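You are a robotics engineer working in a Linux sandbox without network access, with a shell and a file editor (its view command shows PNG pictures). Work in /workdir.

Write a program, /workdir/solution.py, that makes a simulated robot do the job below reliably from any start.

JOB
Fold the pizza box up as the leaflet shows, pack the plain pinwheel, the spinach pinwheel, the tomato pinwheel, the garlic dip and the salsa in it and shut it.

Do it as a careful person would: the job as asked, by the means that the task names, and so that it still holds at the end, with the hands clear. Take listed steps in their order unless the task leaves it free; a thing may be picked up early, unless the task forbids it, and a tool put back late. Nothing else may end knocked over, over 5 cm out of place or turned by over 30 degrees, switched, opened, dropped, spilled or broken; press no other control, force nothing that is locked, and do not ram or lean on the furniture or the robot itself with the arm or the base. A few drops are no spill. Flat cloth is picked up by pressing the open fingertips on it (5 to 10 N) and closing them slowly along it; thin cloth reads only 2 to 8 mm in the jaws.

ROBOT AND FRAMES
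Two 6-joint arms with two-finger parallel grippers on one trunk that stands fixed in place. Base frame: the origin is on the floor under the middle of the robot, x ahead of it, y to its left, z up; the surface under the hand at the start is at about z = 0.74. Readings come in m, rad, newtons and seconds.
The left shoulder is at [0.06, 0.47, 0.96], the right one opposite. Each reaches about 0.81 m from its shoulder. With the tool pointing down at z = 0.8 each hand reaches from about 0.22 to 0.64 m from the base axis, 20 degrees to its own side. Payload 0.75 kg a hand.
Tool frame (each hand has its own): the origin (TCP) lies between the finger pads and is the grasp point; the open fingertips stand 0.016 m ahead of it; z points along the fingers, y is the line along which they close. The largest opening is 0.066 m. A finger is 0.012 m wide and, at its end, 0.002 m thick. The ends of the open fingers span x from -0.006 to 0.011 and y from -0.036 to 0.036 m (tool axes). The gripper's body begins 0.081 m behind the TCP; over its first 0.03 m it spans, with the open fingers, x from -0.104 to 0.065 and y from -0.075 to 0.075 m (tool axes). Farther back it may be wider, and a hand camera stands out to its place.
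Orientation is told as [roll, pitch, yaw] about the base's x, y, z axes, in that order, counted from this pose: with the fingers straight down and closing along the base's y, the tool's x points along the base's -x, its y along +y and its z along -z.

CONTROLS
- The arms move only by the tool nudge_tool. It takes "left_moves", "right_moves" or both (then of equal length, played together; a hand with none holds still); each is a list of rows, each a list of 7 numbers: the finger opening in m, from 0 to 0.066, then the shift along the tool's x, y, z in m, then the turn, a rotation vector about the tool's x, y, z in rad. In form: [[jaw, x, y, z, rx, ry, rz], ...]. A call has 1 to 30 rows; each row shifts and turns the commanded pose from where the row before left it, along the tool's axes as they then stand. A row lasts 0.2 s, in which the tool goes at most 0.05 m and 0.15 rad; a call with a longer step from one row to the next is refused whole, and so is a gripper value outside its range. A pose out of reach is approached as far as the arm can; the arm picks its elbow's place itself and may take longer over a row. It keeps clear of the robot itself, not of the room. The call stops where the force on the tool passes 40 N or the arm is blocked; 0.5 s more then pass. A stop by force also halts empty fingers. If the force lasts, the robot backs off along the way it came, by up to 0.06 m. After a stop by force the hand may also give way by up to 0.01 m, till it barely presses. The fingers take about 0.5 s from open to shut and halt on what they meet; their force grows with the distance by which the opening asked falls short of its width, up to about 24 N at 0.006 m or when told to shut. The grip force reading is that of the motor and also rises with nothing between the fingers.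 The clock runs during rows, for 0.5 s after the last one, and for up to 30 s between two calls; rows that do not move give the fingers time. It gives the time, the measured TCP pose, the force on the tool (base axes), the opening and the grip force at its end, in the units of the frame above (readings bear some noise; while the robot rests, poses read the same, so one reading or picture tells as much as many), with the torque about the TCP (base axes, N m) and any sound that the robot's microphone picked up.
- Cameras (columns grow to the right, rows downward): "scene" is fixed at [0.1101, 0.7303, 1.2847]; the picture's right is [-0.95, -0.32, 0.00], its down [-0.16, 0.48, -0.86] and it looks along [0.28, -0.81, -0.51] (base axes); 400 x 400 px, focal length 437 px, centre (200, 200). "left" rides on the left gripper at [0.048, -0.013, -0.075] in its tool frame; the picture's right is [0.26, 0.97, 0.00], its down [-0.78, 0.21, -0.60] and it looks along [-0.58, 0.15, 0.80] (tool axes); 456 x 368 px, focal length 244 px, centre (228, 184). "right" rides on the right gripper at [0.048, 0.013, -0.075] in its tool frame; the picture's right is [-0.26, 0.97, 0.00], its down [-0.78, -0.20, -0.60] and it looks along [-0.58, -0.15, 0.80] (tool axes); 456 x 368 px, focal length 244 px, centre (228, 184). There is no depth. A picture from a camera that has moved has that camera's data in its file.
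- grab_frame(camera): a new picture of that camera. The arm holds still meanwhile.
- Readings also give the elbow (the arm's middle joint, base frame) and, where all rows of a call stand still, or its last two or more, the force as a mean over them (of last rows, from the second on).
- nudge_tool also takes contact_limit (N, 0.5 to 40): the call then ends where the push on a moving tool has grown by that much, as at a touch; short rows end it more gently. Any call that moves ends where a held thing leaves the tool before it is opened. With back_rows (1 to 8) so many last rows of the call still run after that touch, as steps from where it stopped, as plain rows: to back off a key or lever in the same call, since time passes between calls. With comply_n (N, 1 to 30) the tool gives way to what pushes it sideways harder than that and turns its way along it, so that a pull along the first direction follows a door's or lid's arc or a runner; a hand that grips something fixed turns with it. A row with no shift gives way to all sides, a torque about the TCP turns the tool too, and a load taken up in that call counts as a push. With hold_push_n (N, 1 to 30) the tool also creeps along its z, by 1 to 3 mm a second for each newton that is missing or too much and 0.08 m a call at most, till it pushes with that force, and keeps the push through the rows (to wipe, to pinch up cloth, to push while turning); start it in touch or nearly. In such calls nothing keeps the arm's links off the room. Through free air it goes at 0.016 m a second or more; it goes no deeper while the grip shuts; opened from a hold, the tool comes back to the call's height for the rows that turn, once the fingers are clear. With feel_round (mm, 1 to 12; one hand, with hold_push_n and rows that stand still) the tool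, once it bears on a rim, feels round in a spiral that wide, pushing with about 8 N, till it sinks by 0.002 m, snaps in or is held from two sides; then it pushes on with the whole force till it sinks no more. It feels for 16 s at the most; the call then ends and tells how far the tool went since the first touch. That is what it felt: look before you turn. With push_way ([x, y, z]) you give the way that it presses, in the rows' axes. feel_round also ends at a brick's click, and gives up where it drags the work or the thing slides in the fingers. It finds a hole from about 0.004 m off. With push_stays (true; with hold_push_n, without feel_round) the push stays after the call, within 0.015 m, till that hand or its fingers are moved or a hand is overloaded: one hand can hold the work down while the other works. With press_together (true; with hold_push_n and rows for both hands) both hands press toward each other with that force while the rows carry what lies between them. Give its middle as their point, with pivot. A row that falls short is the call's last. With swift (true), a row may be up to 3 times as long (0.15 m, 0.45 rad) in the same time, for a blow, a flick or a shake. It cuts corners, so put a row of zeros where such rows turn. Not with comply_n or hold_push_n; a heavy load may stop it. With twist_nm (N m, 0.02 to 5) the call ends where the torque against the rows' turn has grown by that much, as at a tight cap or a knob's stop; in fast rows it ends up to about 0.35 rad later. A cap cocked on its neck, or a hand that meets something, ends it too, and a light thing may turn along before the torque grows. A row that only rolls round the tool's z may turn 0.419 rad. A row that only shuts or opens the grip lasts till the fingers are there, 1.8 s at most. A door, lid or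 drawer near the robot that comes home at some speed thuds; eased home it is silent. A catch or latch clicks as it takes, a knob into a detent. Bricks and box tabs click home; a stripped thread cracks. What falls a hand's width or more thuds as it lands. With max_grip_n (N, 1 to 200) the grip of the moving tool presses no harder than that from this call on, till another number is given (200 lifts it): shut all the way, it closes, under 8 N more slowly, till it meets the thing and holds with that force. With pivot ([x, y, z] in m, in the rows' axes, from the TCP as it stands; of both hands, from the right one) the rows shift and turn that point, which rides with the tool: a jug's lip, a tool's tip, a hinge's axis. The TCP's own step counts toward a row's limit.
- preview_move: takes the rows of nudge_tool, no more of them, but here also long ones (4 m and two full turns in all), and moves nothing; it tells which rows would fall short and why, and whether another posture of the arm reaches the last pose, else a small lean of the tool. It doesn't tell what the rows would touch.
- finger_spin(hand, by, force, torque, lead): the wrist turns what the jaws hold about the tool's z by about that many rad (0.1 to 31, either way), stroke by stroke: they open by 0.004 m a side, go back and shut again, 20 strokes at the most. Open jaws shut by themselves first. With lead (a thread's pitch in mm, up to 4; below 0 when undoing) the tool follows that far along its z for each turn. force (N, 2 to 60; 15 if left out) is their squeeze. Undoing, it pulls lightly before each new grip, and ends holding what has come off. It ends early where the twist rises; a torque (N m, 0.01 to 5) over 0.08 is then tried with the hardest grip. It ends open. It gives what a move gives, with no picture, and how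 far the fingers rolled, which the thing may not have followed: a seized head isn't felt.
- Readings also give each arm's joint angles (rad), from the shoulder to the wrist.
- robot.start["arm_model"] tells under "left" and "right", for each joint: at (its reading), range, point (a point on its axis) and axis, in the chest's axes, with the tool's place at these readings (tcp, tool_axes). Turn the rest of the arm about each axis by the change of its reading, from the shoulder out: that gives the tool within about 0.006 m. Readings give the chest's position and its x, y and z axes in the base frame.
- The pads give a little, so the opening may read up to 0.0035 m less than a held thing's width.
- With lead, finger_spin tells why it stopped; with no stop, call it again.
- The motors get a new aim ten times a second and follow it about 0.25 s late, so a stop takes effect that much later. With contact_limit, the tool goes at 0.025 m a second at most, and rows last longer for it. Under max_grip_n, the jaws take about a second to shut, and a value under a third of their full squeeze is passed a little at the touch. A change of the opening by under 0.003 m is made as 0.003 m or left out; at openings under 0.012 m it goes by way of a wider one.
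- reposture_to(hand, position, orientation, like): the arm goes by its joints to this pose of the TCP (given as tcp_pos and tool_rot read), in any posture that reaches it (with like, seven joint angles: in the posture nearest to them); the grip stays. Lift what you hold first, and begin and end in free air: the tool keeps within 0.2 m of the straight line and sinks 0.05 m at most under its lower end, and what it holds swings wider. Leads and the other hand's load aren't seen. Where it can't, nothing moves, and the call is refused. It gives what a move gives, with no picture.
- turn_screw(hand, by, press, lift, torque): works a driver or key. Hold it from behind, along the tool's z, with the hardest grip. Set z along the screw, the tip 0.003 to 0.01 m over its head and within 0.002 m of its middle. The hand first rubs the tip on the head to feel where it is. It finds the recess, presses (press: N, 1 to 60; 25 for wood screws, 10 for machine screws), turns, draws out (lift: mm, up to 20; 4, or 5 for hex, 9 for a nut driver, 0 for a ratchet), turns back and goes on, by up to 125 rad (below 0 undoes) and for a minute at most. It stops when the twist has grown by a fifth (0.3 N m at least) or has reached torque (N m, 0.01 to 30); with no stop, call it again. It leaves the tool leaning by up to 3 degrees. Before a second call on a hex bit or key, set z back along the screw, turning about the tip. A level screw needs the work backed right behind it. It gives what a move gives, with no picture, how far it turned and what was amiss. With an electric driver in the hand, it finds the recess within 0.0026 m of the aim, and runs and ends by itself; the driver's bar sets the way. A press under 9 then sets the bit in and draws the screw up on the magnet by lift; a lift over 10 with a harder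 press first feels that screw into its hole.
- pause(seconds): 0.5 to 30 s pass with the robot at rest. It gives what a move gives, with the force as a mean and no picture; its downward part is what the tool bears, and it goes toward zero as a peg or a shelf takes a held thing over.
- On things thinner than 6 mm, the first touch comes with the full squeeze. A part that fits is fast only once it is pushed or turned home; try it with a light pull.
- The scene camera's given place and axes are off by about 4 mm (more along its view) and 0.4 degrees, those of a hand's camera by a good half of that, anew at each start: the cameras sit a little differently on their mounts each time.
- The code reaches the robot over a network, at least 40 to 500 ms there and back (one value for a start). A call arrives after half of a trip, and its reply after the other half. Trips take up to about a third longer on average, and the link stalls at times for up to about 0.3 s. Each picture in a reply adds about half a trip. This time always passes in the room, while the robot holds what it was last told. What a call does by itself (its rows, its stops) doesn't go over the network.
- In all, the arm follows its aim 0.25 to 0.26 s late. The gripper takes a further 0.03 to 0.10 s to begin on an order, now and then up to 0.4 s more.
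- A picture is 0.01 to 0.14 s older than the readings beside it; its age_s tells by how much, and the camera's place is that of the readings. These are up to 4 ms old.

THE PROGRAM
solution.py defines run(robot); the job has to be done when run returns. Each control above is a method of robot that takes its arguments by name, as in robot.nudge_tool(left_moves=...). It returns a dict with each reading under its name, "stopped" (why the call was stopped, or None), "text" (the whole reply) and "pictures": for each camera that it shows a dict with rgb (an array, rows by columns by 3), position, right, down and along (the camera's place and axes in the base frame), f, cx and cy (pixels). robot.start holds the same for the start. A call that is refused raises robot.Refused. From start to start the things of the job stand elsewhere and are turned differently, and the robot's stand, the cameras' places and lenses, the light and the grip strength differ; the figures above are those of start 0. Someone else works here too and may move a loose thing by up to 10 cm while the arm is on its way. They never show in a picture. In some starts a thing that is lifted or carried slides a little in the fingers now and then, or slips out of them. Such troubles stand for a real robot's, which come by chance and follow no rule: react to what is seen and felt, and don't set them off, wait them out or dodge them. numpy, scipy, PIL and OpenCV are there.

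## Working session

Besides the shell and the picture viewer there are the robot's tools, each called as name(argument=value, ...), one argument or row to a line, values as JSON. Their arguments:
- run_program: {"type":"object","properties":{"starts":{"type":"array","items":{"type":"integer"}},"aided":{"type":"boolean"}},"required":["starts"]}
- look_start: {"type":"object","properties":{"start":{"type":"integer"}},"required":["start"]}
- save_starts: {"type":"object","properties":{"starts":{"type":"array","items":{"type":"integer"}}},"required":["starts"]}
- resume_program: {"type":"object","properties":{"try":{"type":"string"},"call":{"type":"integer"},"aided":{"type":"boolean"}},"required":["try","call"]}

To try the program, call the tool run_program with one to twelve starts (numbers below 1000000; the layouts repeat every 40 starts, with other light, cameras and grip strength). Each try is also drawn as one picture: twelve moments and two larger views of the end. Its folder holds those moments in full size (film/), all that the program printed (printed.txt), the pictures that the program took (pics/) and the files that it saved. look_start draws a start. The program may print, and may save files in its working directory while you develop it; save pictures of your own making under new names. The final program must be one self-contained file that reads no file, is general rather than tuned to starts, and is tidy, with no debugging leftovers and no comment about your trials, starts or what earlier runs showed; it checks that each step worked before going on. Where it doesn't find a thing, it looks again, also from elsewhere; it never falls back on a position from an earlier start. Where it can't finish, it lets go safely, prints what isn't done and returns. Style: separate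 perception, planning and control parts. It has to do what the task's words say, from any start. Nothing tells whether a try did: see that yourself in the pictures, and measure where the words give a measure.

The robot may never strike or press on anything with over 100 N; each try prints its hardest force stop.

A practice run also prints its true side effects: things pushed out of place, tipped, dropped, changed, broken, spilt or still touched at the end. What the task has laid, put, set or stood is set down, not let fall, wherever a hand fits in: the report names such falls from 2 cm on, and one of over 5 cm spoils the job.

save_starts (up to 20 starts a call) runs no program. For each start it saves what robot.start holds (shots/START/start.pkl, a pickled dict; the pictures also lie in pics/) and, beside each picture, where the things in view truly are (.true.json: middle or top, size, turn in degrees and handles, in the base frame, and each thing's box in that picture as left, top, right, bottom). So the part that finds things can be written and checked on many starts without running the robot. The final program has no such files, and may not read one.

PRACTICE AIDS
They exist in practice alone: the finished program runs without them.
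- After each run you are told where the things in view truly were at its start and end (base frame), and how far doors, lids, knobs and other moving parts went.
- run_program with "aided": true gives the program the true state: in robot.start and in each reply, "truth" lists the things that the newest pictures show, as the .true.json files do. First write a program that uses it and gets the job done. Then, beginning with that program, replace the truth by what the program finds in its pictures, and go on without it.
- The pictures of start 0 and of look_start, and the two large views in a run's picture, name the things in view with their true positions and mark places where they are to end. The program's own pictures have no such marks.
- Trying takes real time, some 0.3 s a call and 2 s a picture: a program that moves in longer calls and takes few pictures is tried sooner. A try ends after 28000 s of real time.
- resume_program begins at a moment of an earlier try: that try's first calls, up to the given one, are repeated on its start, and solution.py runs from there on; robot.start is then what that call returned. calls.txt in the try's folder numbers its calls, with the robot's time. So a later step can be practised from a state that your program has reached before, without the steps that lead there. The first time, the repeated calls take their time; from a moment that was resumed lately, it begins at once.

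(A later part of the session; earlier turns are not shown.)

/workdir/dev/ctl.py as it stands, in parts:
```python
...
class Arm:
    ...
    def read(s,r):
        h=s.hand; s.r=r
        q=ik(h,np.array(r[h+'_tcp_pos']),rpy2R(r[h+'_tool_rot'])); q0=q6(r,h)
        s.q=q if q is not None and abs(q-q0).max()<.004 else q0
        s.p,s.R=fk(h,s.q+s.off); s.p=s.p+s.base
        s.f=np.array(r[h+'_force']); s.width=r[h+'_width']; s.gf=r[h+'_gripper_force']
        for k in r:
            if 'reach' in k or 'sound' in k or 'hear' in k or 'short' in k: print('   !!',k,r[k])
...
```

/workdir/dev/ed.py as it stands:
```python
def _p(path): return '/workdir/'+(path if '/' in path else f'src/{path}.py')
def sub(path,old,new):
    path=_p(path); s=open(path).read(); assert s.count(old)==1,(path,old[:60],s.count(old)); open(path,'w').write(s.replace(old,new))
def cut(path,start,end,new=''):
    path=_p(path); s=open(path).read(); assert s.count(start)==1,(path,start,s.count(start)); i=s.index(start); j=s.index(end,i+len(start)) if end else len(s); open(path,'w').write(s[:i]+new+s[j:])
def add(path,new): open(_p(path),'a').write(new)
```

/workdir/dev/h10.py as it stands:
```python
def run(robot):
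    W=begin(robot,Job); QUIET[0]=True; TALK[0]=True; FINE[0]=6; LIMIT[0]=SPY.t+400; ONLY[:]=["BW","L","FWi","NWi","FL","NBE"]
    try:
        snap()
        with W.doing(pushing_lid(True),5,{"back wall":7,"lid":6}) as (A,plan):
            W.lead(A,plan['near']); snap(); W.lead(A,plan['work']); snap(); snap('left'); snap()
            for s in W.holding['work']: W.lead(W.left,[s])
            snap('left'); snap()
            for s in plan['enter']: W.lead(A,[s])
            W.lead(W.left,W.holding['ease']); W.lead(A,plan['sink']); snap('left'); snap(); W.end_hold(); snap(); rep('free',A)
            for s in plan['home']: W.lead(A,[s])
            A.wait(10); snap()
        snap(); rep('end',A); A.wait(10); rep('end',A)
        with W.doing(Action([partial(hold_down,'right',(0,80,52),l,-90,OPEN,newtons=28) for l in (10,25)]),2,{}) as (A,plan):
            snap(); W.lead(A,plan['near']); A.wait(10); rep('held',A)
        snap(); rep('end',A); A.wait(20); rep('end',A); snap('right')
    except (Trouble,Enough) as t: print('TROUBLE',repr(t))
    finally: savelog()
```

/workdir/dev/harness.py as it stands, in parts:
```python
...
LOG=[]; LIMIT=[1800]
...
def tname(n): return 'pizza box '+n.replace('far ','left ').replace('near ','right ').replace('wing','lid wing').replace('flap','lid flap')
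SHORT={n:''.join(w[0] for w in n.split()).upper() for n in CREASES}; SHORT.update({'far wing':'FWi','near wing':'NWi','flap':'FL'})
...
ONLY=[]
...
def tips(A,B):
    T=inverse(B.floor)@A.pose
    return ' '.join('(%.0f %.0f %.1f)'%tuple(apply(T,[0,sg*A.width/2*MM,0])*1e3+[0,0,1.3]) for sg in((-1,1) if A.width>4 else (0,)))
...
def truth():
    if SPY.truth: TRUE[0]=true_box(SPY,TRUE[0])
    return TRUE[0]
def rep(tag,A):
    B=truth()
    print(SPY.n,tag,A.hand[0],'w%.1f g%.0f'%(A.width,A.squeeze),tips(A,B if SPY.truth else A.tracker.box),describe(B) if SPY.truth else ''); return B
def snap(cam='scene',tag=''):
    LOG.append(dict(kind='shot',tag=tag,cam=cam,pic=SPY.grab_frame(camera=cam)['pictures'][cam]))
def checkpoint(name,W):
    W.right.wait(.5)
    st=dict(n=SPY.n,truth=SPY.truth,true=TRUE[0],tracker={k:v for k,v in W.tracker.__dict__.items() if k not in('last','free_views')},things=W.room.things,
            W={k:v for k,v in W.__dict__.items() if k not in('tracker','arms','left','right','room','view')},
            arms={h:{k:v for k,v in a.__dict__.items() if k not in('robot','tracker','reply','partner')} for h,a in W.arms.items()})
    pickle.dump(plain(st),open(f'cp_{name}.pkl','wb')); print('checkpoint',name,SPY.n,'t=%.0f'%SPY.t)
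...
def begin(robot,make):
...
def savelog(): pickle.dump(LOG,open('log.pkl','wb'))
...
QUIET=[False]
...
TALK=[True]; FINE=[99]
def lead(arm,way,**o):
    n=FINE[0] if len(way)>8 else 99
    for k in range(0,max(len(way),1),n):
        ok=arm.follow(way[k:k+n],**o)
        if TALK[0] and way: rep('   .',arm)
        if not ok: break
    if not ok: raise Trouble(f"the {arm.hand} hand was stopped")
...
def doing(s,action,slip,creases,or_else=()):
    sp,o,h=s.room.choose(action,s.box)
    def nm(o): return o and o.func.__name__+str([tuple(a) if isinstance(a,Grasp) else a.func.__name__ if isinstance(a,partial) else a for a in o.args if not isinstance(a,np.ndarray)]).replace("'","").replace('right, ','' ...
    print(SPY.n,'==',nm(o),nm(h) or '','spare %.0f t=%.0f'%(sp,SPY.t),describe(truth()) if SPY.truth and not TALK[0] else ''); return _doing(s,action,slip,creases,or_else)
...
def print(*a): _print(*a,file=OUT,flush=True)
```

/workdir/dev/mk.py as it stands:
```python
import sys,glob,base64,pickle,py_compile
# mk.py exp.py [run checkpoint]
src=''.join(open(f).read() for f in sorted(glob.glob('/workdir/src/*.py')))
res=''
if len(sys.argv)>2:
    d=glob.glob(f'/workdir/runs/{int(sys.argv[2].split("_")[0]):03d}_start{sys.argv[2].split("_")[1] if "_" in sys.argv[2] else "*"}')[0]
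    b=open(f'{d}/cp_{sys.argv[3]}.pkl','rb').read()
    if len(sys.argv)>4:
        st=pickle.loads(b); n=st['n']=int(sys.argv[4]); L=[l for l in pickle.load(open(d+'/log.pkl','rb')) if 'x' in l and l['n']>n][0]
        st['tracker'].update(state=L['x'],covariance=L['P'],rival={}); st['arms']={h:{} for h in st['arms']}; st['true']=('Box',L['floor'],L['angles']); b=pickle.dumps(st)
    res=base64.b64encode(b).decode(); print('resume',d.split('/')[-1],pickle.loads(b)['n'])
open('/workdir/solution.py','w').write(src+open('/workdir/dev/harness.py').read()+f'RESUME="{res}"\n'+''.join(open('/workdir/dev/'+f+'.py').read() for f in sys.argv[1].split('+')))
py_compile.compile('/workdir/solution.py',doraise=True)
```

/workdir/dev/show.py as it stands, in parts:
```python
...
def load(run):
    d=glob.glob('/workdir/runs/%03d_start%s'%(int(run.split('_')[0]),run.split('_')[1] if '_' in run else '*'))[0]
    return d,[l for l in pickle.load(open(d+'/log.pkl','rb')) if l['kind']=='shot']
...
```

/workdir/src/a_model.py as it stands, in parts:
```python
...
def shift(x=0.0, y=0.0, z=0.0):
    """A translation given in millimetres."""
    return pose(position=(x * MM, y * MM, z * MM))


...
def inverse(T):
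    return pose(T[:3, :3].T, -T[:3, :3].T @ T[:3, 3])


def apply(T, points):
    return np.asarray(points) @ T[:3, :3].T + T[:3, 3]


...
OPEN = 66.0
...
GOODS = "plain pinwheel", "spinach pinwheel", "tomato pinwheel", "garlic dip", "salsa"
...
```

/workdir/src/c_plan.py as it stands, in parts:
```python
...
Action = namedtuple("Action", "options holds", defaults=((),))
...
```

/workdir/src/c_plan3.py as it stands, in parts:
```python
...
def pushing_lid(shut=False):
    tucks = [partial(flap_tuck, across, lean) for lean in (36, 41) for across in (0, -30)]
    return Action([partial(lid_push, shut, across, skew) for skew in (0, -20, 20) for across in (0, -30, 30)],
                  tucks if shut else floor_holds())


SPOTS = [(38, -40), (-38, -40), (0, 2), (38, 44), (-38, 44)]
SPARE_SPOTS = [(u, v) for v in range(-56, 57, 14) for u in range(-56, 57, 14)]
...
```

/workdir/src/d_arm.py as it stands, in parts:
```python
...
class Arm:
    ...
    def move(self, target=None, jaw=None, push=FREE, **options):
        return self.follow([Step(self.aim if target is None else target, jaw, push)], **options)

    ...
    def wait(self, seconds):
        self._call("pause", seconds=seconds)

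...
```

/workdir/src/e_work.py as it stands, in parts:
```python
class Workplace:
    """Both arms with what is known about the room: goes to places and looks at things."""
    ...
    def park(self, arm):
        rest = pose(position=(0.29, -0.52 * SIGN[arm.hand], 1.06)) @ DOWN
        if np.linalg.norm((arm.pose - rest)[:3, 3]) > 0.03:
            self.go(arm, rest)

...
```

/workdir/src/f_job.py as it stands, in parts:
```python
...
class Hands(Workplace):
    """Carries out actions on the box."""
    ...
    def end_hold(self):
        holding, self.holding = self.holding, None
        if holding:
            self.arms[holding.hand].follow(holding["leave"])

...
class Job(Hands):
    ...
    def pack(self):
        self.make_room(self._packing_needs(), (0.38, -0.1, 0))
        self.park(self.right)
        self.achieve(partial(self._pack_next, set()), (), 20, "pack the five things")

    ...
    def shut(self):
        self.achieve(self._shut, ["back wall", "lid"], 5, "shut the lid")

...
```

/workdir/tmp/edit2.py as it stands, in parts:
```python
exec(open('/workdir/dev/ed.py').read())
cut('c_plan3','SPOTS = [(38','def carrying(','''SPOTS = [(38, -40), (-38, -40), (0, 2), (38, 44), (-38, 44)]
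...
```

```bash
cd /workdir && python3 - <<'E'
exec(open('/workdir/dev/ed.py').read())
sub('c_plan3','SPOTS = [(38, -40), (-38, -40), (0, 2), (38, 44), (-38, 44)]','SPOTS = [(39, -30), (-40, -36), (-3, 7), (38, 46), (-40, 48)]')
add('dev/harness.py','''
def goods(W):
    B=truth(); o=[]
    for n in GOODS:
        t=SPY.truth.get(n)
        if t:
            c=np.array(t['centre']); l=apply(inverse(B.floor),c)*1e3
            o.append('%s'%n[:2]+('[%.0f %.0f %.0f]'%(*l[:2],c[2]*1e3-740) if abs(l[:2]).max()<100 else '(%.0f %.0f %.0f)'%(*c[:2]*1e3,c[2]*1e3-740))+(' tilt%.0f'%t['tilt'] if t['tilt'] else ''))
    return ' '.join(o)
_name_discs=name_discs
def name_discs(discs,known):
    f=_name_discs(discs,known); SPY.discs=discs,f; return f
_spot=Workplace.spot
def spot(s,*a):
    r=_spot(s,*a); d,f=SPY.discs; LOG[-1]['discs']=[tuple(x) for x in d]
    if not QUIET[0] or TALK[0]: print(SPY.n,'  spot',' '.join('%s%.2f'%(n[:2],f[n].roundness)+('(%.0f,%.0f)'%tuple((s.goods[n]-SPY.truth[n]['centre'])[:2]*1e3) if n in SPY.truth else '') for n in r),'| other',' '.join('%.2f'%x.roundness for x in d if not any(x is y for y in f.values()) and x.roundness>.5))
    return r
Workplace.spot=spot
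_ferry=Hands.ferry
def ferry(s,n):
    print(SPY.n,'== ferry',n,'t=%.0f'%SPY.t)
    try: return _ferry(s,n)
    finally: print('    ',goods(s))
Hands.ferry=ferry
_held=Hands._still_held
def held(s,n):
    if TALK[0] and n in SPY.truth: print('     held w%.1f g%.1f'%(s.left.width,s.left.squeeze),np.round(apply(inverse(s.left.pose),SPY.truth[n]['centre'])*1e3),'tilt',SPY.truth[n]['tilt'],'z%.0f'%(SPY.truth[n]['centre'][2]*1e3-740))
    return _held(s,n)
Hands._still_held=held
''')
open('dev/h11.py','w').write('''def run(robot):
    W=begin(robot,Job); QUIET[0]=False; TALK[0]=False; LIMIT[0]=SPY.t+700; ONLY[:]=["BW","L","FWi","NWi","FL"]
    _h=Hands._still_held
    def held(s,n): TALK[0]=True; _h(s,n); TALK[0]=False
    Hands._still_held=held
    try:
        W.pack(); snap(); print(goods(W)); checkpoint('g',W); TALK[0]=True
        W.shut(); snap(); rep('end',W.right)
        W.park(W.left); W.park(W.right); snap()
    except (Trouble,Enough) as t: print('TROUBLE',repr(t))
    finally: savelog()
''')
E
python3 dev/mk.py h11 58_0 f
```

```text
resume 058_start0 538
```

resume_program(
  try="058_start0",
  call=538,
  aided=true,
)

```text
start 0: the program ran to its end; ended at 1580 s after 95 calls; force stops 0; side effects: none; picture: runs/061_start0/film.png
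truly, at the start (base frame, m): pizza box middle [0.331, -0.102, 0.741], turned -175.0 degrees; plain pinwheel middle [0.568, 0.243, 0.754], turned -93.0 degrees; pizza box inside top [0.331, -0.103, 0.743], turned -175.0 degrees; spinach pinwheel middle [0.483, 0.247, 0.754], turned -23.0 degrees; tomato pinwheel middle [0.399, 0.252, 0.754], turned 47.0 degrees; garlic dip middle [0.524, 0.163, 0.754], turned 87.0 degrees; salsa middle [0.434, 0.168, 0.754], turned 87.0 degrees; pizza box front wall middle [0.321, 0.024, 0.741], turned to -0.0 degrees (shut 90.0, open 0.0); pizza box right side middle [0.211, -0.111, 0.741], turned to 0.0 degrees (shut 90.0, open 0.0); pizza box right front ear middle [0.2, 0.016, 0.741], turned to -0.0 degrees (shut 90.0, open 0.0); pizza box wall top middle [0.319, 0.052, 0.741], turned to -0.0 degrees (shut 90.0, open 0.0); pizza box inner wall middle [0.317, 0.079, 0.741], turned to 0.0 degrees (shut 90.0, open 0.0); pizza box left side middle [0.452, -0.092, 0.741], turned to 0.0 degrees (shut 90.0, open 0.0); pizza box left front ear middle [0.442, 0.035, 0.741], turned to -0.0 degrees (shut 90.0, open 0.0); pizza box back wall middle [0.341, -0.228, 0.741], turned to -0.0 degrees (shut 90.0, open 0.0); pizza box right back ear middle [0.221, -0.237, 0.741], turned to 0.0 degrees (shut 90.0, open 0.0)
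truly, at the end (base frame, m): pizza box middle [0.37, -0.102, 0.741], turned 179.0 degrees; plain pinwheel middle [0.406, -0.139, 0.753], turned -155.0 degrees; pizza box inside top [0.37, -0.104, 0.743], turned 179.0 degrees; spinach pinwheel middle [0.326, -0.142, 0.753], turned -138.0 degrees; tomato pinwheel middle [0.369, -0.099, 0.753], turned -82.0 degrees; garlic dip middle [0.407, -0.059, 0.753], turned 87.0 degrees; salsa middle [0.33, -0.056, 0.753], turned 86.0 degrees; small orange t-shirt middle [0.422, 0.468, 0.772], its own corners (two of the hem, then the upper outer ends) [[0.501, 0.473, 0.741], [0.429, 0.465, 0.741], [0.373, 0.567, 0.741], [0.477, 0.391, 0.741]], the middle of its top edge [0.338, 0.491, 0.745], 20% lying open
truly, parts that move: pizza box front wall turns from 90 (shut) to 0 (open) degrees: -0 at the start, -0 to 89.5 on the way, 89.4 at the end; pizza box right side turns from 90 (shut) to 0 (open) degrees: 0 at the start, 0 to 89.4 on the way, 89.4 at the end; pizza box right front ear turns from 90 (shut) to 0 (open) degrees: -0 at the start, -0 to -0 on the way, -0 at the end; pizza box wall top turns from 90 (shut) to 0 (open) degrees: -0 at the start, -0 to 86.8 on the way, 86.8 at the end; pizza box inner wall turns from 90 (shut) to 0 (open) degrees: 0 at the start, 0 to 92.4 on the way, 92.4 at the end; pizza box left side turns from 90 (shut) to 0 (open) degrees: 0 at the start, 0 to 89.4 on the way, 89.4 at the end; pizza box left front ear turns from 90 (shut) to 0 (open) degrees: -0 at the start, -0 to -0 on the way, -0 at the end; pizza box back wall turns from 90 (shut) to 0 (open) degrees: -0 at the start, -0 to 90.5 on the way, 86.9 at the end
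```

```bash
cd /workdir; cut -c1-170 runs/061_start0/out.txt; cat runs/061_start0/printed.txt | tail -5
```

```text
541   #0 l uncl m102 s0.0 z1 err -0 2 0.8d BW=41+3~0 L=11-3~1 FWi=83-4~2 NBE=86-6~2 NWi=85-3~1
541   spot sa0.87(-3,6) ga0.86(-3,7) sp0.84(-4,7) | other 0.51 0.50
543   #1 l uncl m115 s0.0 z0 err 0 1 0.8d BW=41+3~0 L=11-3~1 FWi=83-4~2 NBE=86-6~2 NWi=85-3~1
543   spot to0.87(-4,6) ga0.87(-1,7) sa0.85(-2,6) sp0.87(-3,6) pl0.82(-4,7) | other 
543 == ferry plain pinwheel t=1398
545   #2 l uncl m0 s0.0 z0 err 0 1 0.8d BW=41+3~0 L=11-3~1 FWi=83-4~2 NBE=86-6~2 NWi=85-3~1
545   spot pl0.91(-6,9) | other 0.52 0.52
     held w48.1 g3.3 [ 3. -9. -1.] tilt 0 z14
     held w48.1 g3.6 [ 3. -9. -0.] tilt 0 z83
     held w48.1 g3.4 [ 1. -4. -2.] tilt 0 z83
551   #3 l fits m323 s0.0 z1 err 0 2 0.8d BW=41+3~0 L=11-3~1 FWi=83-4~1 NBE=86-6~2 NWi=85-3~1
     held w48.1 g3.7 [ 1. -4. -2.] tilt 0 z14
     pl[36 -37 13] sp(484 249 14) to(399 253 14) ga(524 164 14) sa(434 169 14)
556   #4 l fits m553 s0.1 z3 err -0 3 0.8d BW=41+3~0 L=11-3~1 FWi=83-4~1 NBE=86-7~2 NWi=85-3~1
556   spot pl0.83(-0,6) | other 
556 == ferry spinach pinwheel t=1423
558   #5 l uncl m0 s0.0 z0 err -0 2 0.8d BW=41+3~0 L=11-3~1 FWi=83-4~1 NBE=86-7~2 NWi=85-3~1
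558   spot sp0.91(-5,7) ga0.88(-2,8) | other 0.69 0.53 0.52
     held w48.4 g7.2 [ 5. -8. -3.] tilt 0 z14
     held w48.4 g4.2 [ 5. -8. -3.] tilt 0 z84
     held w48.4 g3.6 [ 2. -1. -3.] tilt 1 z89
564   #6 l fits m343 s0.0 z0 err -0 3 0.8d BW=41+3~0 L=11-3~1 FWi=83-4~1 NBE=86-7~2 NWi=85-3~1
     held w48.4 g4.0 [ 2. -1. -3.] tilt 0 z13
     pl[36 -36 13] sp[-43 -40 13] to(399 253 14) ga(524 164 14) sa(434 169 14)
569   #7 l fits m389 s1.0 z2 err 2 2 0.6d BW=40+3~0 L=11-3~1 FWi=83-4~1 NBE=86-7~2 NWi=85-3~1
569   spot pl0.83(1,7) sp0.67(1,5) | other 0.52
569 == ferry tomato pinwheel t=1450
571   #8 l uncl m0 s0.0 z0 err 2 3 0.6d BW=40+3~0 L=11-3~1 FWi=83-4~1 NBE=86-7~2 NWi=85-3~1
571   spot to0.92(-5,6) sa0.67(-2,8) | other 0.67
     held w48.1 g3.7 [ 6. -8. -3.] tilt 0 z14
     held w48.1 g3.8 [ 6. -7. -3.] tilt 0 z83
     held w48.1 g4.4 [ 1. -1. -2.] tilt 0 z83
577   #9 l fits m259 s0.6 z3 err 2 2 0.6d BW=40+3~0 L=11-3~1 FWi=83-4~1 NBE=86-7~2 NWi=85-3~1
     held w48.1 g3.6 [ 1.  0. -1.] tilt 1 z13
     pl[36 -36 13] sp[-43 -40 13] to[-1 4 13] ga(524 164 14) sa(434 169 14)
582   #10 l fits m683 s0.1 z2 err 2 2 0.7d BW=40+3~0 L=11-3~1 FWi=83-4~1 NBE=86-7~2 NWi=85-3~1
582   spot to0.81(-0,5) pl0.74(1,5) sp0.64(1,16) | other 
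582 == ferry garlic dip t=1476
584   #11 l fits m283 s0.0 z0 err 2 3 0.7d BW=40+3~0 L=11-3~1 FWi=83-4~1 NBE=86-7~2 NWi=85-3~1
584   spot ga0.87(-3,7) sa0.84(-2,4) | other 
     held w46.5 g3.9 [ 1.  3. -2.] tilt 0 z14
     held w46.5 g3.3 [ 2.  2. -2.] tilt 0 z83
     held w46.5 g3.7 [ 3. -0. -3.] tilt 0 z84
590   #12 l fits m348 s0.0 z1 err 1 2 0.7d BW=40+3~0 L=11-3~1 FWi=83-4~0 NBE=86-7~2 NWi=85-3~1
     held w46.5 g3.9 [ 2. -0. -3.] tilt 0 z14
     pl[37 -37 13] sp[-43 -41 13] to[-1 3 13] ga[36 44 13] sa(434 169 14)
595   #13 l fits m331 s0.7 z0 err 2 2 0.5d BW=40+3~0 L=11-3~0 FWi=83-4~0 NBE=86-7~2 NWi=85-3~1
595   spot to0.81(-0,5) pl0.84(1,6) ga0.83(-0,4) sp0.60(-3,16) | other 0.59 0.53
595 == ferry salsa t=1497
597   #14 l fits m414 s0.0 z2 err 2 2 0.6d BW=40+3~0 L=11-3~0 FWi=83-4~0 NBE=86-7~2 NWi=85-3~1
597   spot sa0.86(-3,6) | other 0.51
     held w47.8 g3.0 [ 3.  4. -2.] tilt 0 z14
     held w47.8 g2.9 [ 3.  3. -2.] tilt 0 z86
     held w47.8 g3.0 [ 4.  0. -4.] tilt 0 z83
604   #15 l fits m307 s0.8 z0 err 2 2 0.5d BW=40+3~0 L=11-3~0 FWi=83-4~0 NBE=86-7~2 NWi=85-3~0
     held w47.8 g3.1 [ 5.  1. -3.] tilt 0 z13
     pl[37 -37 13] sp[-43 -41 13] to[-1 3 13] ga[36 44 13] sa[-41 45 13]
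609   #16 l fits m461 s0.2 z2 err 2 2 0.5d BW=40+3~0 L=11-3~0 FWi=83-4~0 NBE=86-7~2 NWi=85-3~0
609   spot pl0.82(2,6) ga0.85(-0,5) sa0.76(0,4) to0.77(0,5) sp0.71(3,18) | other 
pl[37 -37 13] sp[-43 -41 13] to[-1 3 13] ga[36 44 13] sa[-41 45 13]
checkpoint g 611 t=1522
611 == lid_push[True, 0, 0] flap_tuck[0, 36] spare 14 t=1522 
613   #18 l fits m600 s0.1 z2 err 2 2 0.6d BW=40+3~0 L=11-3~0 FWi=83-4~0 NBE=86-7~2 NWi=85-3~0
614    . l w43.7 g0 (-21 110 39.4) (23 110 39.3) [368 -105 -1.3d] BW=40 L=11 FL=82 FWi=83 NWi=85
616   #19 r fits m239 s0.0 z4 err 2 4 0.6d BW=40+3~0 FWi=83-4~0 NBE=86-7~2 NWi=85-3~0
618    . r w49.9 g0 (25 -35 68.0) (-25 -36 68.3) [368 -106 -1.4d] BW=90 L=76 FL=82 FWi=87 NWi=87
619    . l w43.7 g0 (-26 86 60.6) (18 86 60.3) [368 -106 -1.4d] BW=90 L=77 FL=118 FWi=87 NWi=87
620    . r w49.9 g0 (25 -33 65.7) (-25 -34 65.5) [370 -105 -1.1d] BW=90 L=79 FL=118 FWi=88 NWi=88
621    . l w43.9 g0 (-27 91 57.2) (17 92 56.8) [370 -103 -1.1d] BW=90 L=81 FL=117 FWi=88 NWi=88
622    . r w50.2 g1 (25 -32 63.3) (-25 -33 62.9) [370 -103 -1.1d] BW=90 L=82 FL=116 FWi=88 NWi=88
624    . r w49.9 g0 (24 -32 54.6) (-26 -34 53.3) [370 -102 -0.8d] BW=90 L=92 FL=116 FWi=88 NWi=88
626    . r w49.9 g0 (26 -56 154.2) (-23 -56 154.4) [370 -102 -0.9d] BW=87 L=87 FL=90 FWi=88 NWi=88
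628   #20 r fits m285 s0.0 z4 err -1 5 0.8d FBE=89-3~3 NBE=89-10~3
629 end r w66.0 g0 (-1 -170 57.0) (-39 -127 90.7) [370 -102 -0.9d] BW=87 L=87 FL=90 FWi=88 NWi=88
```

View /workdir/runs/061_start0/film.png

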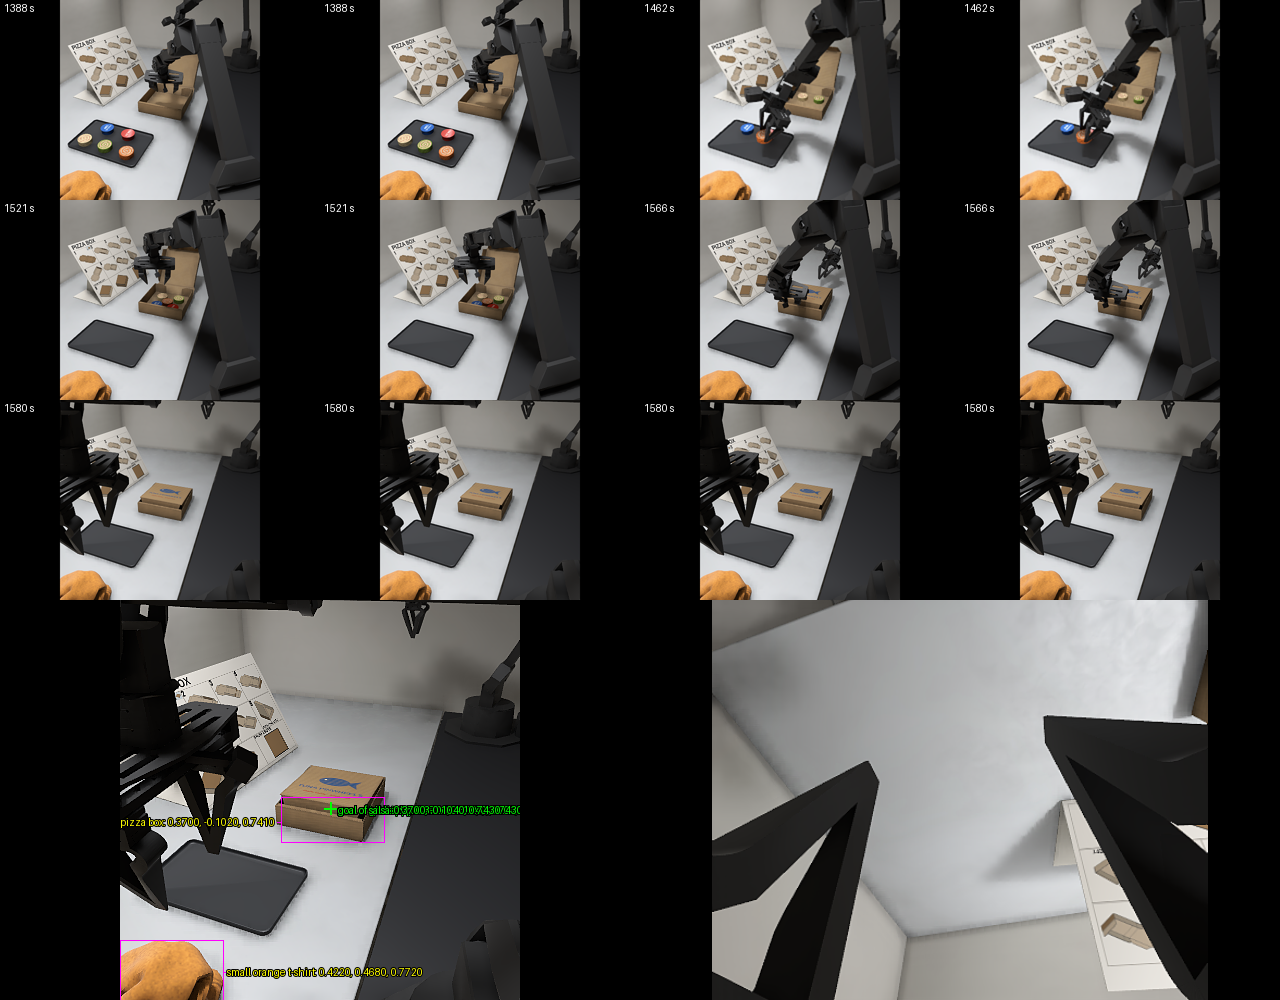

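```bash
cd /workdir && cut -c1-130 runs/060_start0/out.txt | tail -24; python3 - <<'E'
import pickle
for r in ('060','061'):
    L=pickle.load(open(f'runs/{r}_start0/log.pkl','rb'))
    for l in L:
        if l['kind']=='move' and l['hand']=='right' and l['n']>(545 if r=='060' else 617): print(r,l['n'],l['rows'],l['err'].round(0),l['push'][0].round(0),l['f'])
E
grep -E "^ *6(1[89]|2[0-9])" runs/061_start0/calls.txt | cut -c1-100
```

```text
558    . l w43.9 g0 (-23 120 61.9) (21 121 62.0) [370 -103 -1.5d] BW=90 L=76 FL=82 FWi=87 NBE=90 NWi=87
559    . l w43.9 g0 (-26 105 62.6) (18 105 62.5) [370 -103 -1.5d] BW=90 L=76 FL=86 FWi=87 NBE=90 NWi=87
560    . l w43.9 g0 (-26 93 63.1) (18 94 63.0) [370 -103 -1.5d] BW=90 L=76 FL=104 FWi=87 NBE=90 NWi=87
561    . l w43.9 g0 (-29 83 62.7) (15 84 62.4) [370 -103 -1.4d] BW=90 L=76 FL=121 FWi=87 NBE=90 NWi=87
564    . r w49.7 g0 (23 -37 67.5) (-27 -38 67.5) [371 -103 -1.4d] BW=90 L=76 FL=120 FWi=87 NBE=90 NWi=87
565    . r w49.9 g0 (23 -37 66.6) (-27 -38 66.4) [372 -102 -1.4d] BW=90 L=77 FL=119 FWi=87 NBE=90 NWi=87
566    . l w43.9 g0 (-30 90 55.5) (14 90 54.9) [373 -101 -1.4d] BW=90 L=81 FL=117 FWi=88 NBE=90 NWi=88
567    . r w50.2 g1 (24 -36 63.4) (-27 -37 63.0) [373 -101 -1.1d] BW=90 L=81 FL=117 FWi=88 NBE=90 NWi=88
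571 free r w50.2 g1 (24 -37 63.4) (-26 -39 63.0) [373 -99 -1.7d] BW=88 L=94 FL=86 FWi=88 NBE=90 NWi=88
572    . r w49.9 g0 (23 -37 53.9) (-27 -39 53.4) [373 -99 -1.7d] BW=88 L=94 FL=86 FWi=88 NBE=90 NWi=88
573    . r w49.9 g0 (23 -36 54.8) (-27 -39 53.4) [373 -99 -1.7d] BW=88 L=94 FL=86 FWi=88 NBE=90 NWi=88
576    . r w49.9 g0 (26 -61 155.5) (-24 -62 155.8) [374 -99 -1.4d] BW=88 L=94 FL=86 FWi=88 NBE=90 NWi=88
577 end r w49.9 g0 (26 -61 155.5) (-24 -62 155.8) [374 -99 -1.4d] BW=88 L=94 FL=86 FWi=88 NBE=90 NWi=88
578 end r w49.9 g0 (28 -61 159.0) (-22 -61 159.1) [374 -99 -1.4d] BW=88 L=94 FL=86 FWi=88 NBE=90 NWi=88
578 == hold_down[(0, 80, 52), 10, -90, 66.0]  spare 14 t=1449 
581   #14 r diff m655 s8.2 z1 err 0 4 0.4d L=94-5~6 FL=86+4~2 FBE=90-4~4 NBE=90-6~3
582   #15 r diff* m655 s8.0 z1 err 1 5 0.3d L=94-5~6 FL=86+4~2 FBE=90-4~4 NBE=90-6~3
584   #16 r diff* m652 s2.8 z1 err 1 4 0.8d L=94-4~6 FL=86+4~2 FBE=90-4~4 NBE=90-11~3 NWi=88-7~2
586   #17 r diff* m713 s2.5 z1 err 0 5 0.7d L=94-3~6 FL=86+4~2 FBE=90-11~4 NBE=90-12~3
588   #18 r diff* m599 s1.9 z3 err 0 5 0.7d FL=86+4~2 FBE=90-4~4 NBE=90-13~3 NWi=88-12~2
590   #19 r diff* m621 s2.3 z0 err 1 5 0.6d FL=86+4~2 FBE=90-4~4 NBE=90-13~3
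592   #20 r diff* m1126 s1.6 z1 err -1 5 0.8d FL=86+4~2 FBE=90-11~4 NBE=90-12~3
594   #21 r diff* m790 s2.1 z1 err 0 6 1.3d L=94-6~6 FL=86+4~2 FBE=90-4~4 NBE=90-10~3
TROUBLE Trouble('the box is not to be seen')
060 546 4 [-1.  1. -1.] [0. 0. 0.] [2.1, -1.1, 4.1]
060 548 7 [-0.  2. -1.] [0. 1. 0.] [-1.6, -1.7, -5.7]
060 549 6 [-3.  4.  1.] [ 0.  2. -0.] [-0.7, -0.9, -5.4]
060 550 6 [-2.  3.  0.] [ 0.  2. -1.] [-6.0, -6.1, 3.4]
060 551 6 [-2.  2. -0.] [ 0.  3. -2.] [-5.7, -7.4, 1.4]
060 552 6 [-2.  0. -3.] [ 0.  3. -3.] [-5.2, -7.2, 3.5]
060 553 3 [-2. -1. -3.] [ 0.  2. -4.] [-5.7, -8.0, 3.1]
060 564 1 [-3.  0.  1.] [ 0.  2. -5.] [-9.4, -9.0, 12.4]
060 565 1 [-1.  1.  6.] [ 0.  2. -7.] [-10.4, -12.2, 21.8]
060 567 1 [0. 2. 7.] [ 0.  1. -8.] [-7.8, -10.2, 23.7]
060 572 1 [-0.  1.  2.] [ 0.  1. -9.] [-1.7, -2.1, 16.4]
060 573 1 [-0.  2.  3.] [  0.   1. -20.] [-1.4, 0.5, 28.3]
060 576 7 [ 3. -3. -1.] [0. 0. 0.] [-0.6, 0.0, -4.5]
060 580 10 [ 5. -1.  3.] [0. 0. 0.] [4.5, 3.4, -1.5]
060 583 29 [ 1. -2. -3.] [0. 0. 0.] [-3.5, -6.9, -3.0]
060 585 7 [ 1. -2. -2.] [0. 0. 0.] [-3.9, -9.1, -2.6]
060 587 6 [ 0. -1.  0.] [0. 0. 0.] [-1.0, -7.4, -2.0]
060 589 4 [ 1. -2. -0.] [0. 0. 0.] [-2.5, -10.8, -1.8]
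060 591 10 [ 3. -2.  1.] [0. 0. 0.] [1.6, 2.3, -2.9]
060 593 23 [ 3. -4. -2.] [0. 0. 0.] [-9.7, -8.6, -7.4]
061 618 38 [-2.  1. -3.] [ 0.  2. -4.] [-5.8, -6.5, 4.7]
061 620 2 [-1.  1.  5.] [ 0.  2. -7.] [-9.7, -10.8, 21.5]
061 622 1 [0. 3. 7.] [ 0.  1. -8.] [-7.2, -8.1, 24.1]
061 624 2 [-1.  3.  3.] [  0.   1. -20.] [-2.4, 0.9, 31.5]
061 626 7 [ 2. -1. -2.] [0. 0. 0.] [-0.1, 0.7, -4.5]
061 627 17 [ 1. -3. -3.] [0. 0. 0.] [2.1, 1.3, 3.4]
061 632 31 [-0. -3. -3.] [0. 0. 0.] [0.1, 0.8, -4.6]
618 1541.1 s nudge_tool
619 1543.7 s nudge_tool
620 1544.6 s nudge_tool
621 1545.4 s nudge_tool
622 1546.2 s nudge_tool
623 1547.9 s nudge_tool
624 1548.9 s nudge_tool
625 1559.5 s pause
626 1561.4 s nudge_tool
627 1565.6 s nudge_tool
628 1565.6 s grab_frame
629 1566.0 s grab_frame
```

```bash
cd /workdir
cat > dev/h12.py <<'E'
def run(robot):
    W=begin(robot,Job); QUIET[0]=True; TALK[0]=False; LIMIT[0]=SPY.t+700; ONLY[:]=["BW","L","FWi","NWi","FL"]
    def st(tag):
        W.right.wait(.5); snap(); T=SPY.truth; B=truth()
        print(SPY.n,tag,tips(W.right,B),' '.join('%s=%.1f%s'%(SHORT[n],T[tname(n)]['now'],'' if tname(n) in SPY.seen else '?') for n in ('back wall','lid','flap','far wing','near wing','far back ear','near back ear','far side','front wall')),'F',W.right.reply['right_force'][2])
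    try:
        W.pack(); checkpoint('g',W)
        with W.doing(pushing_lid(True),5,{"back wall":3,"lid":3}) as (A,plan):
            W.lead(A,plan['near']+plan['work']); st('hover')
            W.lead(W.left,W.holding['work'],pace=.4); st('tuck'); W.lead(A,plan['enter']); W.lead(W.left,W.holding['ease']); W.lead(A,plan['sink']); st('sink')
            W.end_hold(); st('free')
            for s in plan['home']: W.lead(A,[s]); st('home')
            A.wait(10); st('home'); W.lead(A,plan['leave'][:1]); st('ease')
        st('left'); W.right.wait(5); st('left')
        for n in ('lid','flap'): print({k:v for k,v in SPY.truth[tname(n)].items() if k not in('box','size')})
        for v,N in ((70,8),(70,20),(20,20)):
          with W.doing(Action([partial(hold_down,'right',(0,v,49),l,-90,OPEN,newtons=N) for l in (10,25)]),2,{}) as (A,plan):
            W.lead(A,plan['near']); st('press %d %d'%(v,N)); A.wait(10); st('held')
            for z in (3,10): A.move(shift(z=z)@plan.contact); st('up%d'%z)
          st('left')
    except (Trouble,Enough) as t: print('TROUBLE',repr(t))
    finally: savelog()
E
python3 dev/mk.py h12 58_0 f
```

```text
resume 058_start0 538
```

resume_program(
  try="058_start0",
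  call=538,
  aided=true,
)

```text
start 0: the program ran to its end; ended at 1669 s after 171 calls; force stops 0; side effects: none; picture: runs/062_start0/film.png
truly, at the start (base frame, m): pizza box middle [0.331, -0.102, 0.741], turned -175.0 degrees; plain pinwheel middle [0.568, 0.243, 0.754], turned -93.0 degrees; pizza box inside top [0.331, -0.103, 0.743], turned -175.0 degrees; spinach pinwheel middle [0.483, 0.247, 0.754], turned -23.0 degrees; tomato pinwheel middle [0.399, 0.252, 0.754], turned 47.0 degrees; garlic dip middle [0.524, 0.163, 0.754], turned 87.0 degrees; salsa middle [0.434, 0.168, 0.754], turned 87.0 degrees; pizza box front wall middle [0.321, 0.024, 0.741], turned to -0.0 degrees (shut 90.0, open 0.0); pizza box right side middle [0.211, -0.111, 0.741], turned to 0.0 degrees (shut 90.0, open 0.0); pizza box right front ear middle [0.2, 0.016, 0.741], turned to -0.0 degrees (shut 90.0, open 0.0); pizza box wall top middle [0.319, 0.052, 0.741], turned to -0.0 degrees (shut 90.0, open 0.0); pizza box inner wall middle [0.317, 0.079, 0.741], turned to 0.0 degrees (shut 90.0, open 0.0); pizza box left side middle [0.452, -0.092, 0.741], turned to 0.0 degrees (shut 90.0, open 0.0); pizza box left front ear middle [0.442, 0.035, 0.741], turned to -0.0 degrees (shut 90.0, open 0.0); pizza box back wall middle [0.341, -0.228, 0.741], turned to -0.0 degrees (shut 90.0, open 0.0); pizza box right back ear middle [0.221, -0.237, 0.741], turned to 0.0 degrees (shut 90.0, open 0.0)
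truly, at the end (base frame, m): pizza box middle [0.372, -0.104, 0.741], turned 179.0 degrees; plain pinwheel middle [0.406, -0.14, 0.753], turned 179.0 degrees; pizza box inside top [0.372, -0.105, 0.743], turned 179.0 degrees; spinach pinwheel middle [0.33, -0.142, 0.753], turned -138.0 degrees; tomato pinwheel middle [0.369, -0.105, 0.753], turned -82.0 degrees; garlic dip middle [0.407, -0.063, 0.753], turned 87.0 degrees; salsa middle [0.331, -0.056, 0.753], turned 87.0 degrees; pizza box lid middle [0.372, -0.111, 0.787], turned to 94.1 degrees (shut 90.0, open 0.0); pizza box wall top middle [0.375, -0.005, 0.791], turned to 86.7 degrees (shut 90.0, open 0.0); pizza box inner wall middle [0.375, -0.009, 0.767], turned to 92.4 degrees (shut 90.0, open 0.0); pizza box lid flap middle [0.374, -0.013, 0.764], turned to 85.7 degrees (shut 90.0, open 0.0); pizza box left lid wing middle [0.465, -0.11, 0.768], turned to 87.9 degrees (shut 90.0, open 0.0); pizza box front wall middle [0.375, -0.002, 0.766], turned to 89.4 degrees (shut 90.0, open 0.0); pizza box left side middle [0.469, -0.106, 0.766], turned to 89.5 degrees (shut 90.0, open 0.0); pizza box right lid wing middle [0.279, -0.105, 0.768], turned to 87.9 degrees (shut 90.0, open 0.0); pizza box right side middle [0.275, -0.101, 0.766], turned to 89.5 degrees (shut 90.0, open 0.0)
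truly, parts that move: pizza box front wall turns from 90 (shut) to 0 (open) degrees: -0 at the start, -0 to 89.5 on the way, 89.4 at the end; pizza box right side turns from 90 (shut) to 0 (open) degrees: 0 at the start, 0 to 89.5 on the way, 89.5 at the end; pizza box right front ear turns from 90 (shut) to 0 (open) degrees: -0 at the start, -0 to -0 on the way, -0 at the end; pizza box wall top turns from 90 (shut) to 0 (open) degrees: -0 at the start, -0 to 86.8 on the way, 86.7 at the end; pizza box inner wall turns from 90 (shut) to 0 (open) degrees: 0 at the start, 0 to 92.4 on the way, 92.4 at the end; pizza box left side turns from 90 (shut) to 0 (open) degrees: 0 at the start, 0 to 89.5 on the way, 89.5 at the end; pizza box left front ear turns from 90 (shut) to 0 (open) degrees: -0 at the start, -0 to -0 on the way, -0 at the end; pizza box back wall turns from 90 (shut) to 0 (open) degrees: -0 at the start, -0 to 90.6 on the way, 89.5 at the end
```

```bash
cd /workdir && sed -n '/checkpoint/,$p' runs/062_start0/out.txt | cut -c1-420
```

```text
checkpoint g 617 t=1528
617 == lid_push[True, 0, 0] flap_tuck[0, 36] spare 14 t=1528 [369 -105 -1.4d] BW=40 L=11 FL=82 FWi=83 NWi=85
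626 hover (24 -34 68.2) (-26 -35 68.6) BW=90.5 L=76.5 FL=82.5 FWi=87.4 NWi=87.4 FBE=90.1 NBE=90.1 FS=89.1? FW=89.4 F 4.2
629 tuck (24 -33 68.3) (-26 -34 68.7) BW=90.5 L=76.4 FL=118.7 FWi=87.4 NWi=87.4 FBE=90.0 NBE=90.0 FS=89.1? FW=89.4 F 3.7
634 sink (24 -32 53.5) (-26 -34 53.2) BW=89.1 L=92.9 FL=87.2 FWi=87.9 NWi=87.9 FBE=89.8 NBE=89.8 FS=89.1? FW=89.4 F 11.2
637 free (24 -32 53.5) (-26 -33 53.2) BW=89.1 L=92.9 FL=87.2? FWi=87.9 NWi=87.9 FBE=89.8 NBE=89.8 FS=89.1? FW=89.4 F 8.9
640 home (24 -31 54.1) (-26 -33 53.4) BW=90.5 L=91.4 FL=87.2? FWi=87.9 NWi=87.9 FBE=91.7 NBE=91.6 FS=89.1? FW=89.4 F 18.7
643 home (24 -32 54.7) (-26 -34 53.3) BW=88.9 L=93.1 FL=87.2? FWi=87.9 NWi=87.9 FBE=89.5 NBE=89.5 FS=89.1? FW=89.4 F 30.4
646 home (24 -31 54.9) (-26 -34 53.3) BW=88.7 L=93.3 FL=87.2? FWi=87.9 NWi=87.9 FBE=89.5 NBE=89.5 FS=89.5 FW=89.4? F 30.3
649 ease (25 -31 54.1) (-25 -32 53.7) BW=90.6 L=91.4 FL=87.2? FWi=87.9 NWi=87.9 FBE=91.9 NBE=91.9 FS=89.5 FW=89.4? F 10.1
652 left (25 -59 154.0) (-25 -59 154.4) BW=89.5 L=92.4 FL=87.7 FWi=87.9 NWi=87.9 FBE=89.6 NBE=89.6 FS=89.5? FW=89.4 F -6.2
655 left (25 -58 156.1) (-24 -59 156.3) BW=89.5 L=92.4 FL=87.7 FWi=87.9 NWi=87.9 FBE=89.6 NBE=89.6 FS=89.5? FW=89.4 F -4.0
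{'name': 'pizza box lid', 'centre': [0.372, -0.109, 0.787], 'moves': 'turns', 'axis': [-1.0, 0.03, 0.0], 'pivot': [0.37, -0.205, 0.79], 'now': 92.4, 'shut_open': [90.0, 0.0]}
{'name': 'pizza box lid flap', 'centre': [0.375, -0.012, 0.764], 'handles': [[0.375, -0.012, 0.751]], 'moves': 'turns', 'axis': [-1.0, 0.03, 0.0], 'pivot': [0.375, -0.012, 0.784], 'now': 87.7, 'shut_open': [90.0, 0.0]}
655 == hold_down[(0, 70, 49), 10, -90, 66.0]  spare 14 t=1587 [372 -103 -1.4d] BW=90 L=92 FL=88 FWi=88 NWi=88
663 press 70 8 (31 81 46.7) (-34 79 47.0) BW=89.5? L=92.5 FL=87.7 FWi=87.9 NWi=87.9 FBE=89.6? NBE=89.6? FS=89.5 FW=89.4 F 10.2
666 held (31 81 46.7) (-34 79 46.8) BW=89.5? L=92.5 FL=87.7 FWi=87.9 NWi=87.9 FBE=89.6? NBE=89.6? FS=89.5 FW=89.4 F 10.0
669 up3 (33 85 54.6) (-33 83 54.7) BW=89.5? L=92.7 FL=87.4 FWi=87.9 NWi=87.9 FBE=89.6? NBE=89.6? FS=89.5 FW=89.4 F -4.2
672 up10 (33 85 60.4) (-33 83 60.7) BW=89.5? L=92.7 FL=87.4 FWi=87.9 NWi=87.9 FBE=89.6? NBE=89.6? FS=89.5 FW=89.4 F -4.9
675 left (33 71 140.0) (-33 70 140.5) BW=89.5? L=92.7 FL=87.4 FWi=87.9 NWi=87.9 FBE=89.6? NBE=89.6? FS=89.5 FW=89.4 F -5.0
675 == hold_down[(0, 70, 49), 10, -90, 66.0]  spare 14 t=1622 [372 -103 -1.6d] BW=90 L=93 FL=87 FWi=88 NWi=88
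680 press 70 20 (30 81 47.0) (-36 79 46.8) BW=89.5? L=92.8 FL=87.3 FWi=87.9 NWi=87.9 FBE=89.6? NBE=89.6? FS=89.5 FW=89.4 F 23.8
683 held (30 80 46.9) (-36 78 46.7) BW=89.5? L=93.3 FL=86.9 FWi=87.9 NWi=87.9 FBE=89.6? NBE=89.6? FS=89.5 FW=89.4 F 22.3
686 up3 (29 83 53.8) (-37 81 54.0) BW=89.5? L=93.2 FL=86.7 FWi=87.9 NWi=87.9 FBE=89.6? NBE=89.6? FS=89.5 FW=89.4 F -4.3
689 up10 (30 84 61.8) (-36 82 62.0) BW=89.5? L=93.2 FL=86.7 FWi=87.9 NWi=87.9 FBE=89.6? NBE=89.6? FS=89.5 FW=89.4 F -4.3
692 left (35 70 140.6) (-31 69 140.7) BW=89.5? L=93.2 FL=86.7 FWi=87.9 NWi=87.9 FBE=89.6? NBE=89.6? FS=89.5 FW=89.4 F -5.4
692 == hold_down[(0, 20, 49), 10, -90, 66.0]  spare 14 t=1645 [372 -103 -1.6d] BW=90 L=93 FL=87 FWi=88 NWi=88
697 press 20 20 (36 31 48.6) (-30 29 48.4) BW=89.5? L=93.3 FL=86.7 FWi=87.9 NWi=87.9 FBE=89.6? NBE=89.6? FS=89.5 FW=89.4 F 23.6
700 held (36 30 48.7) (-30 29 48.4) BW=89.5? L=94.1 FL=86.0 FWi=87.9 NWi=87.9 FBE=89.6? NBE=89.6? FS=89.5 FW=89.4 F 23.8
703 up3 (35 32 53.9) (-31 31 54.3) BW=89.5? L=94.1 FL=85.7 FWi=87.9 NWi=87.9 FBE=89.6? NBE=89.6? FS=89.5 FW=89.4 F -5.0
706 up10 (35 32 60.6) (-31 31 61.0) BW=89.5? L=94.1 FL=85.7 FWi=87.9 NWi=87.9 FBE=89.6? NBE=89.6? FS=89.5 FW=89.4 F -4.8
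709 left (37 22 138.5) (-29 21 138.6) BW=89.5? L=94.1 FL=85.7 FWi=87.9 NWi=87.9 FBE=89.6? NBE=89.6? FS=89.5 FW=89.4 F -3.6
```

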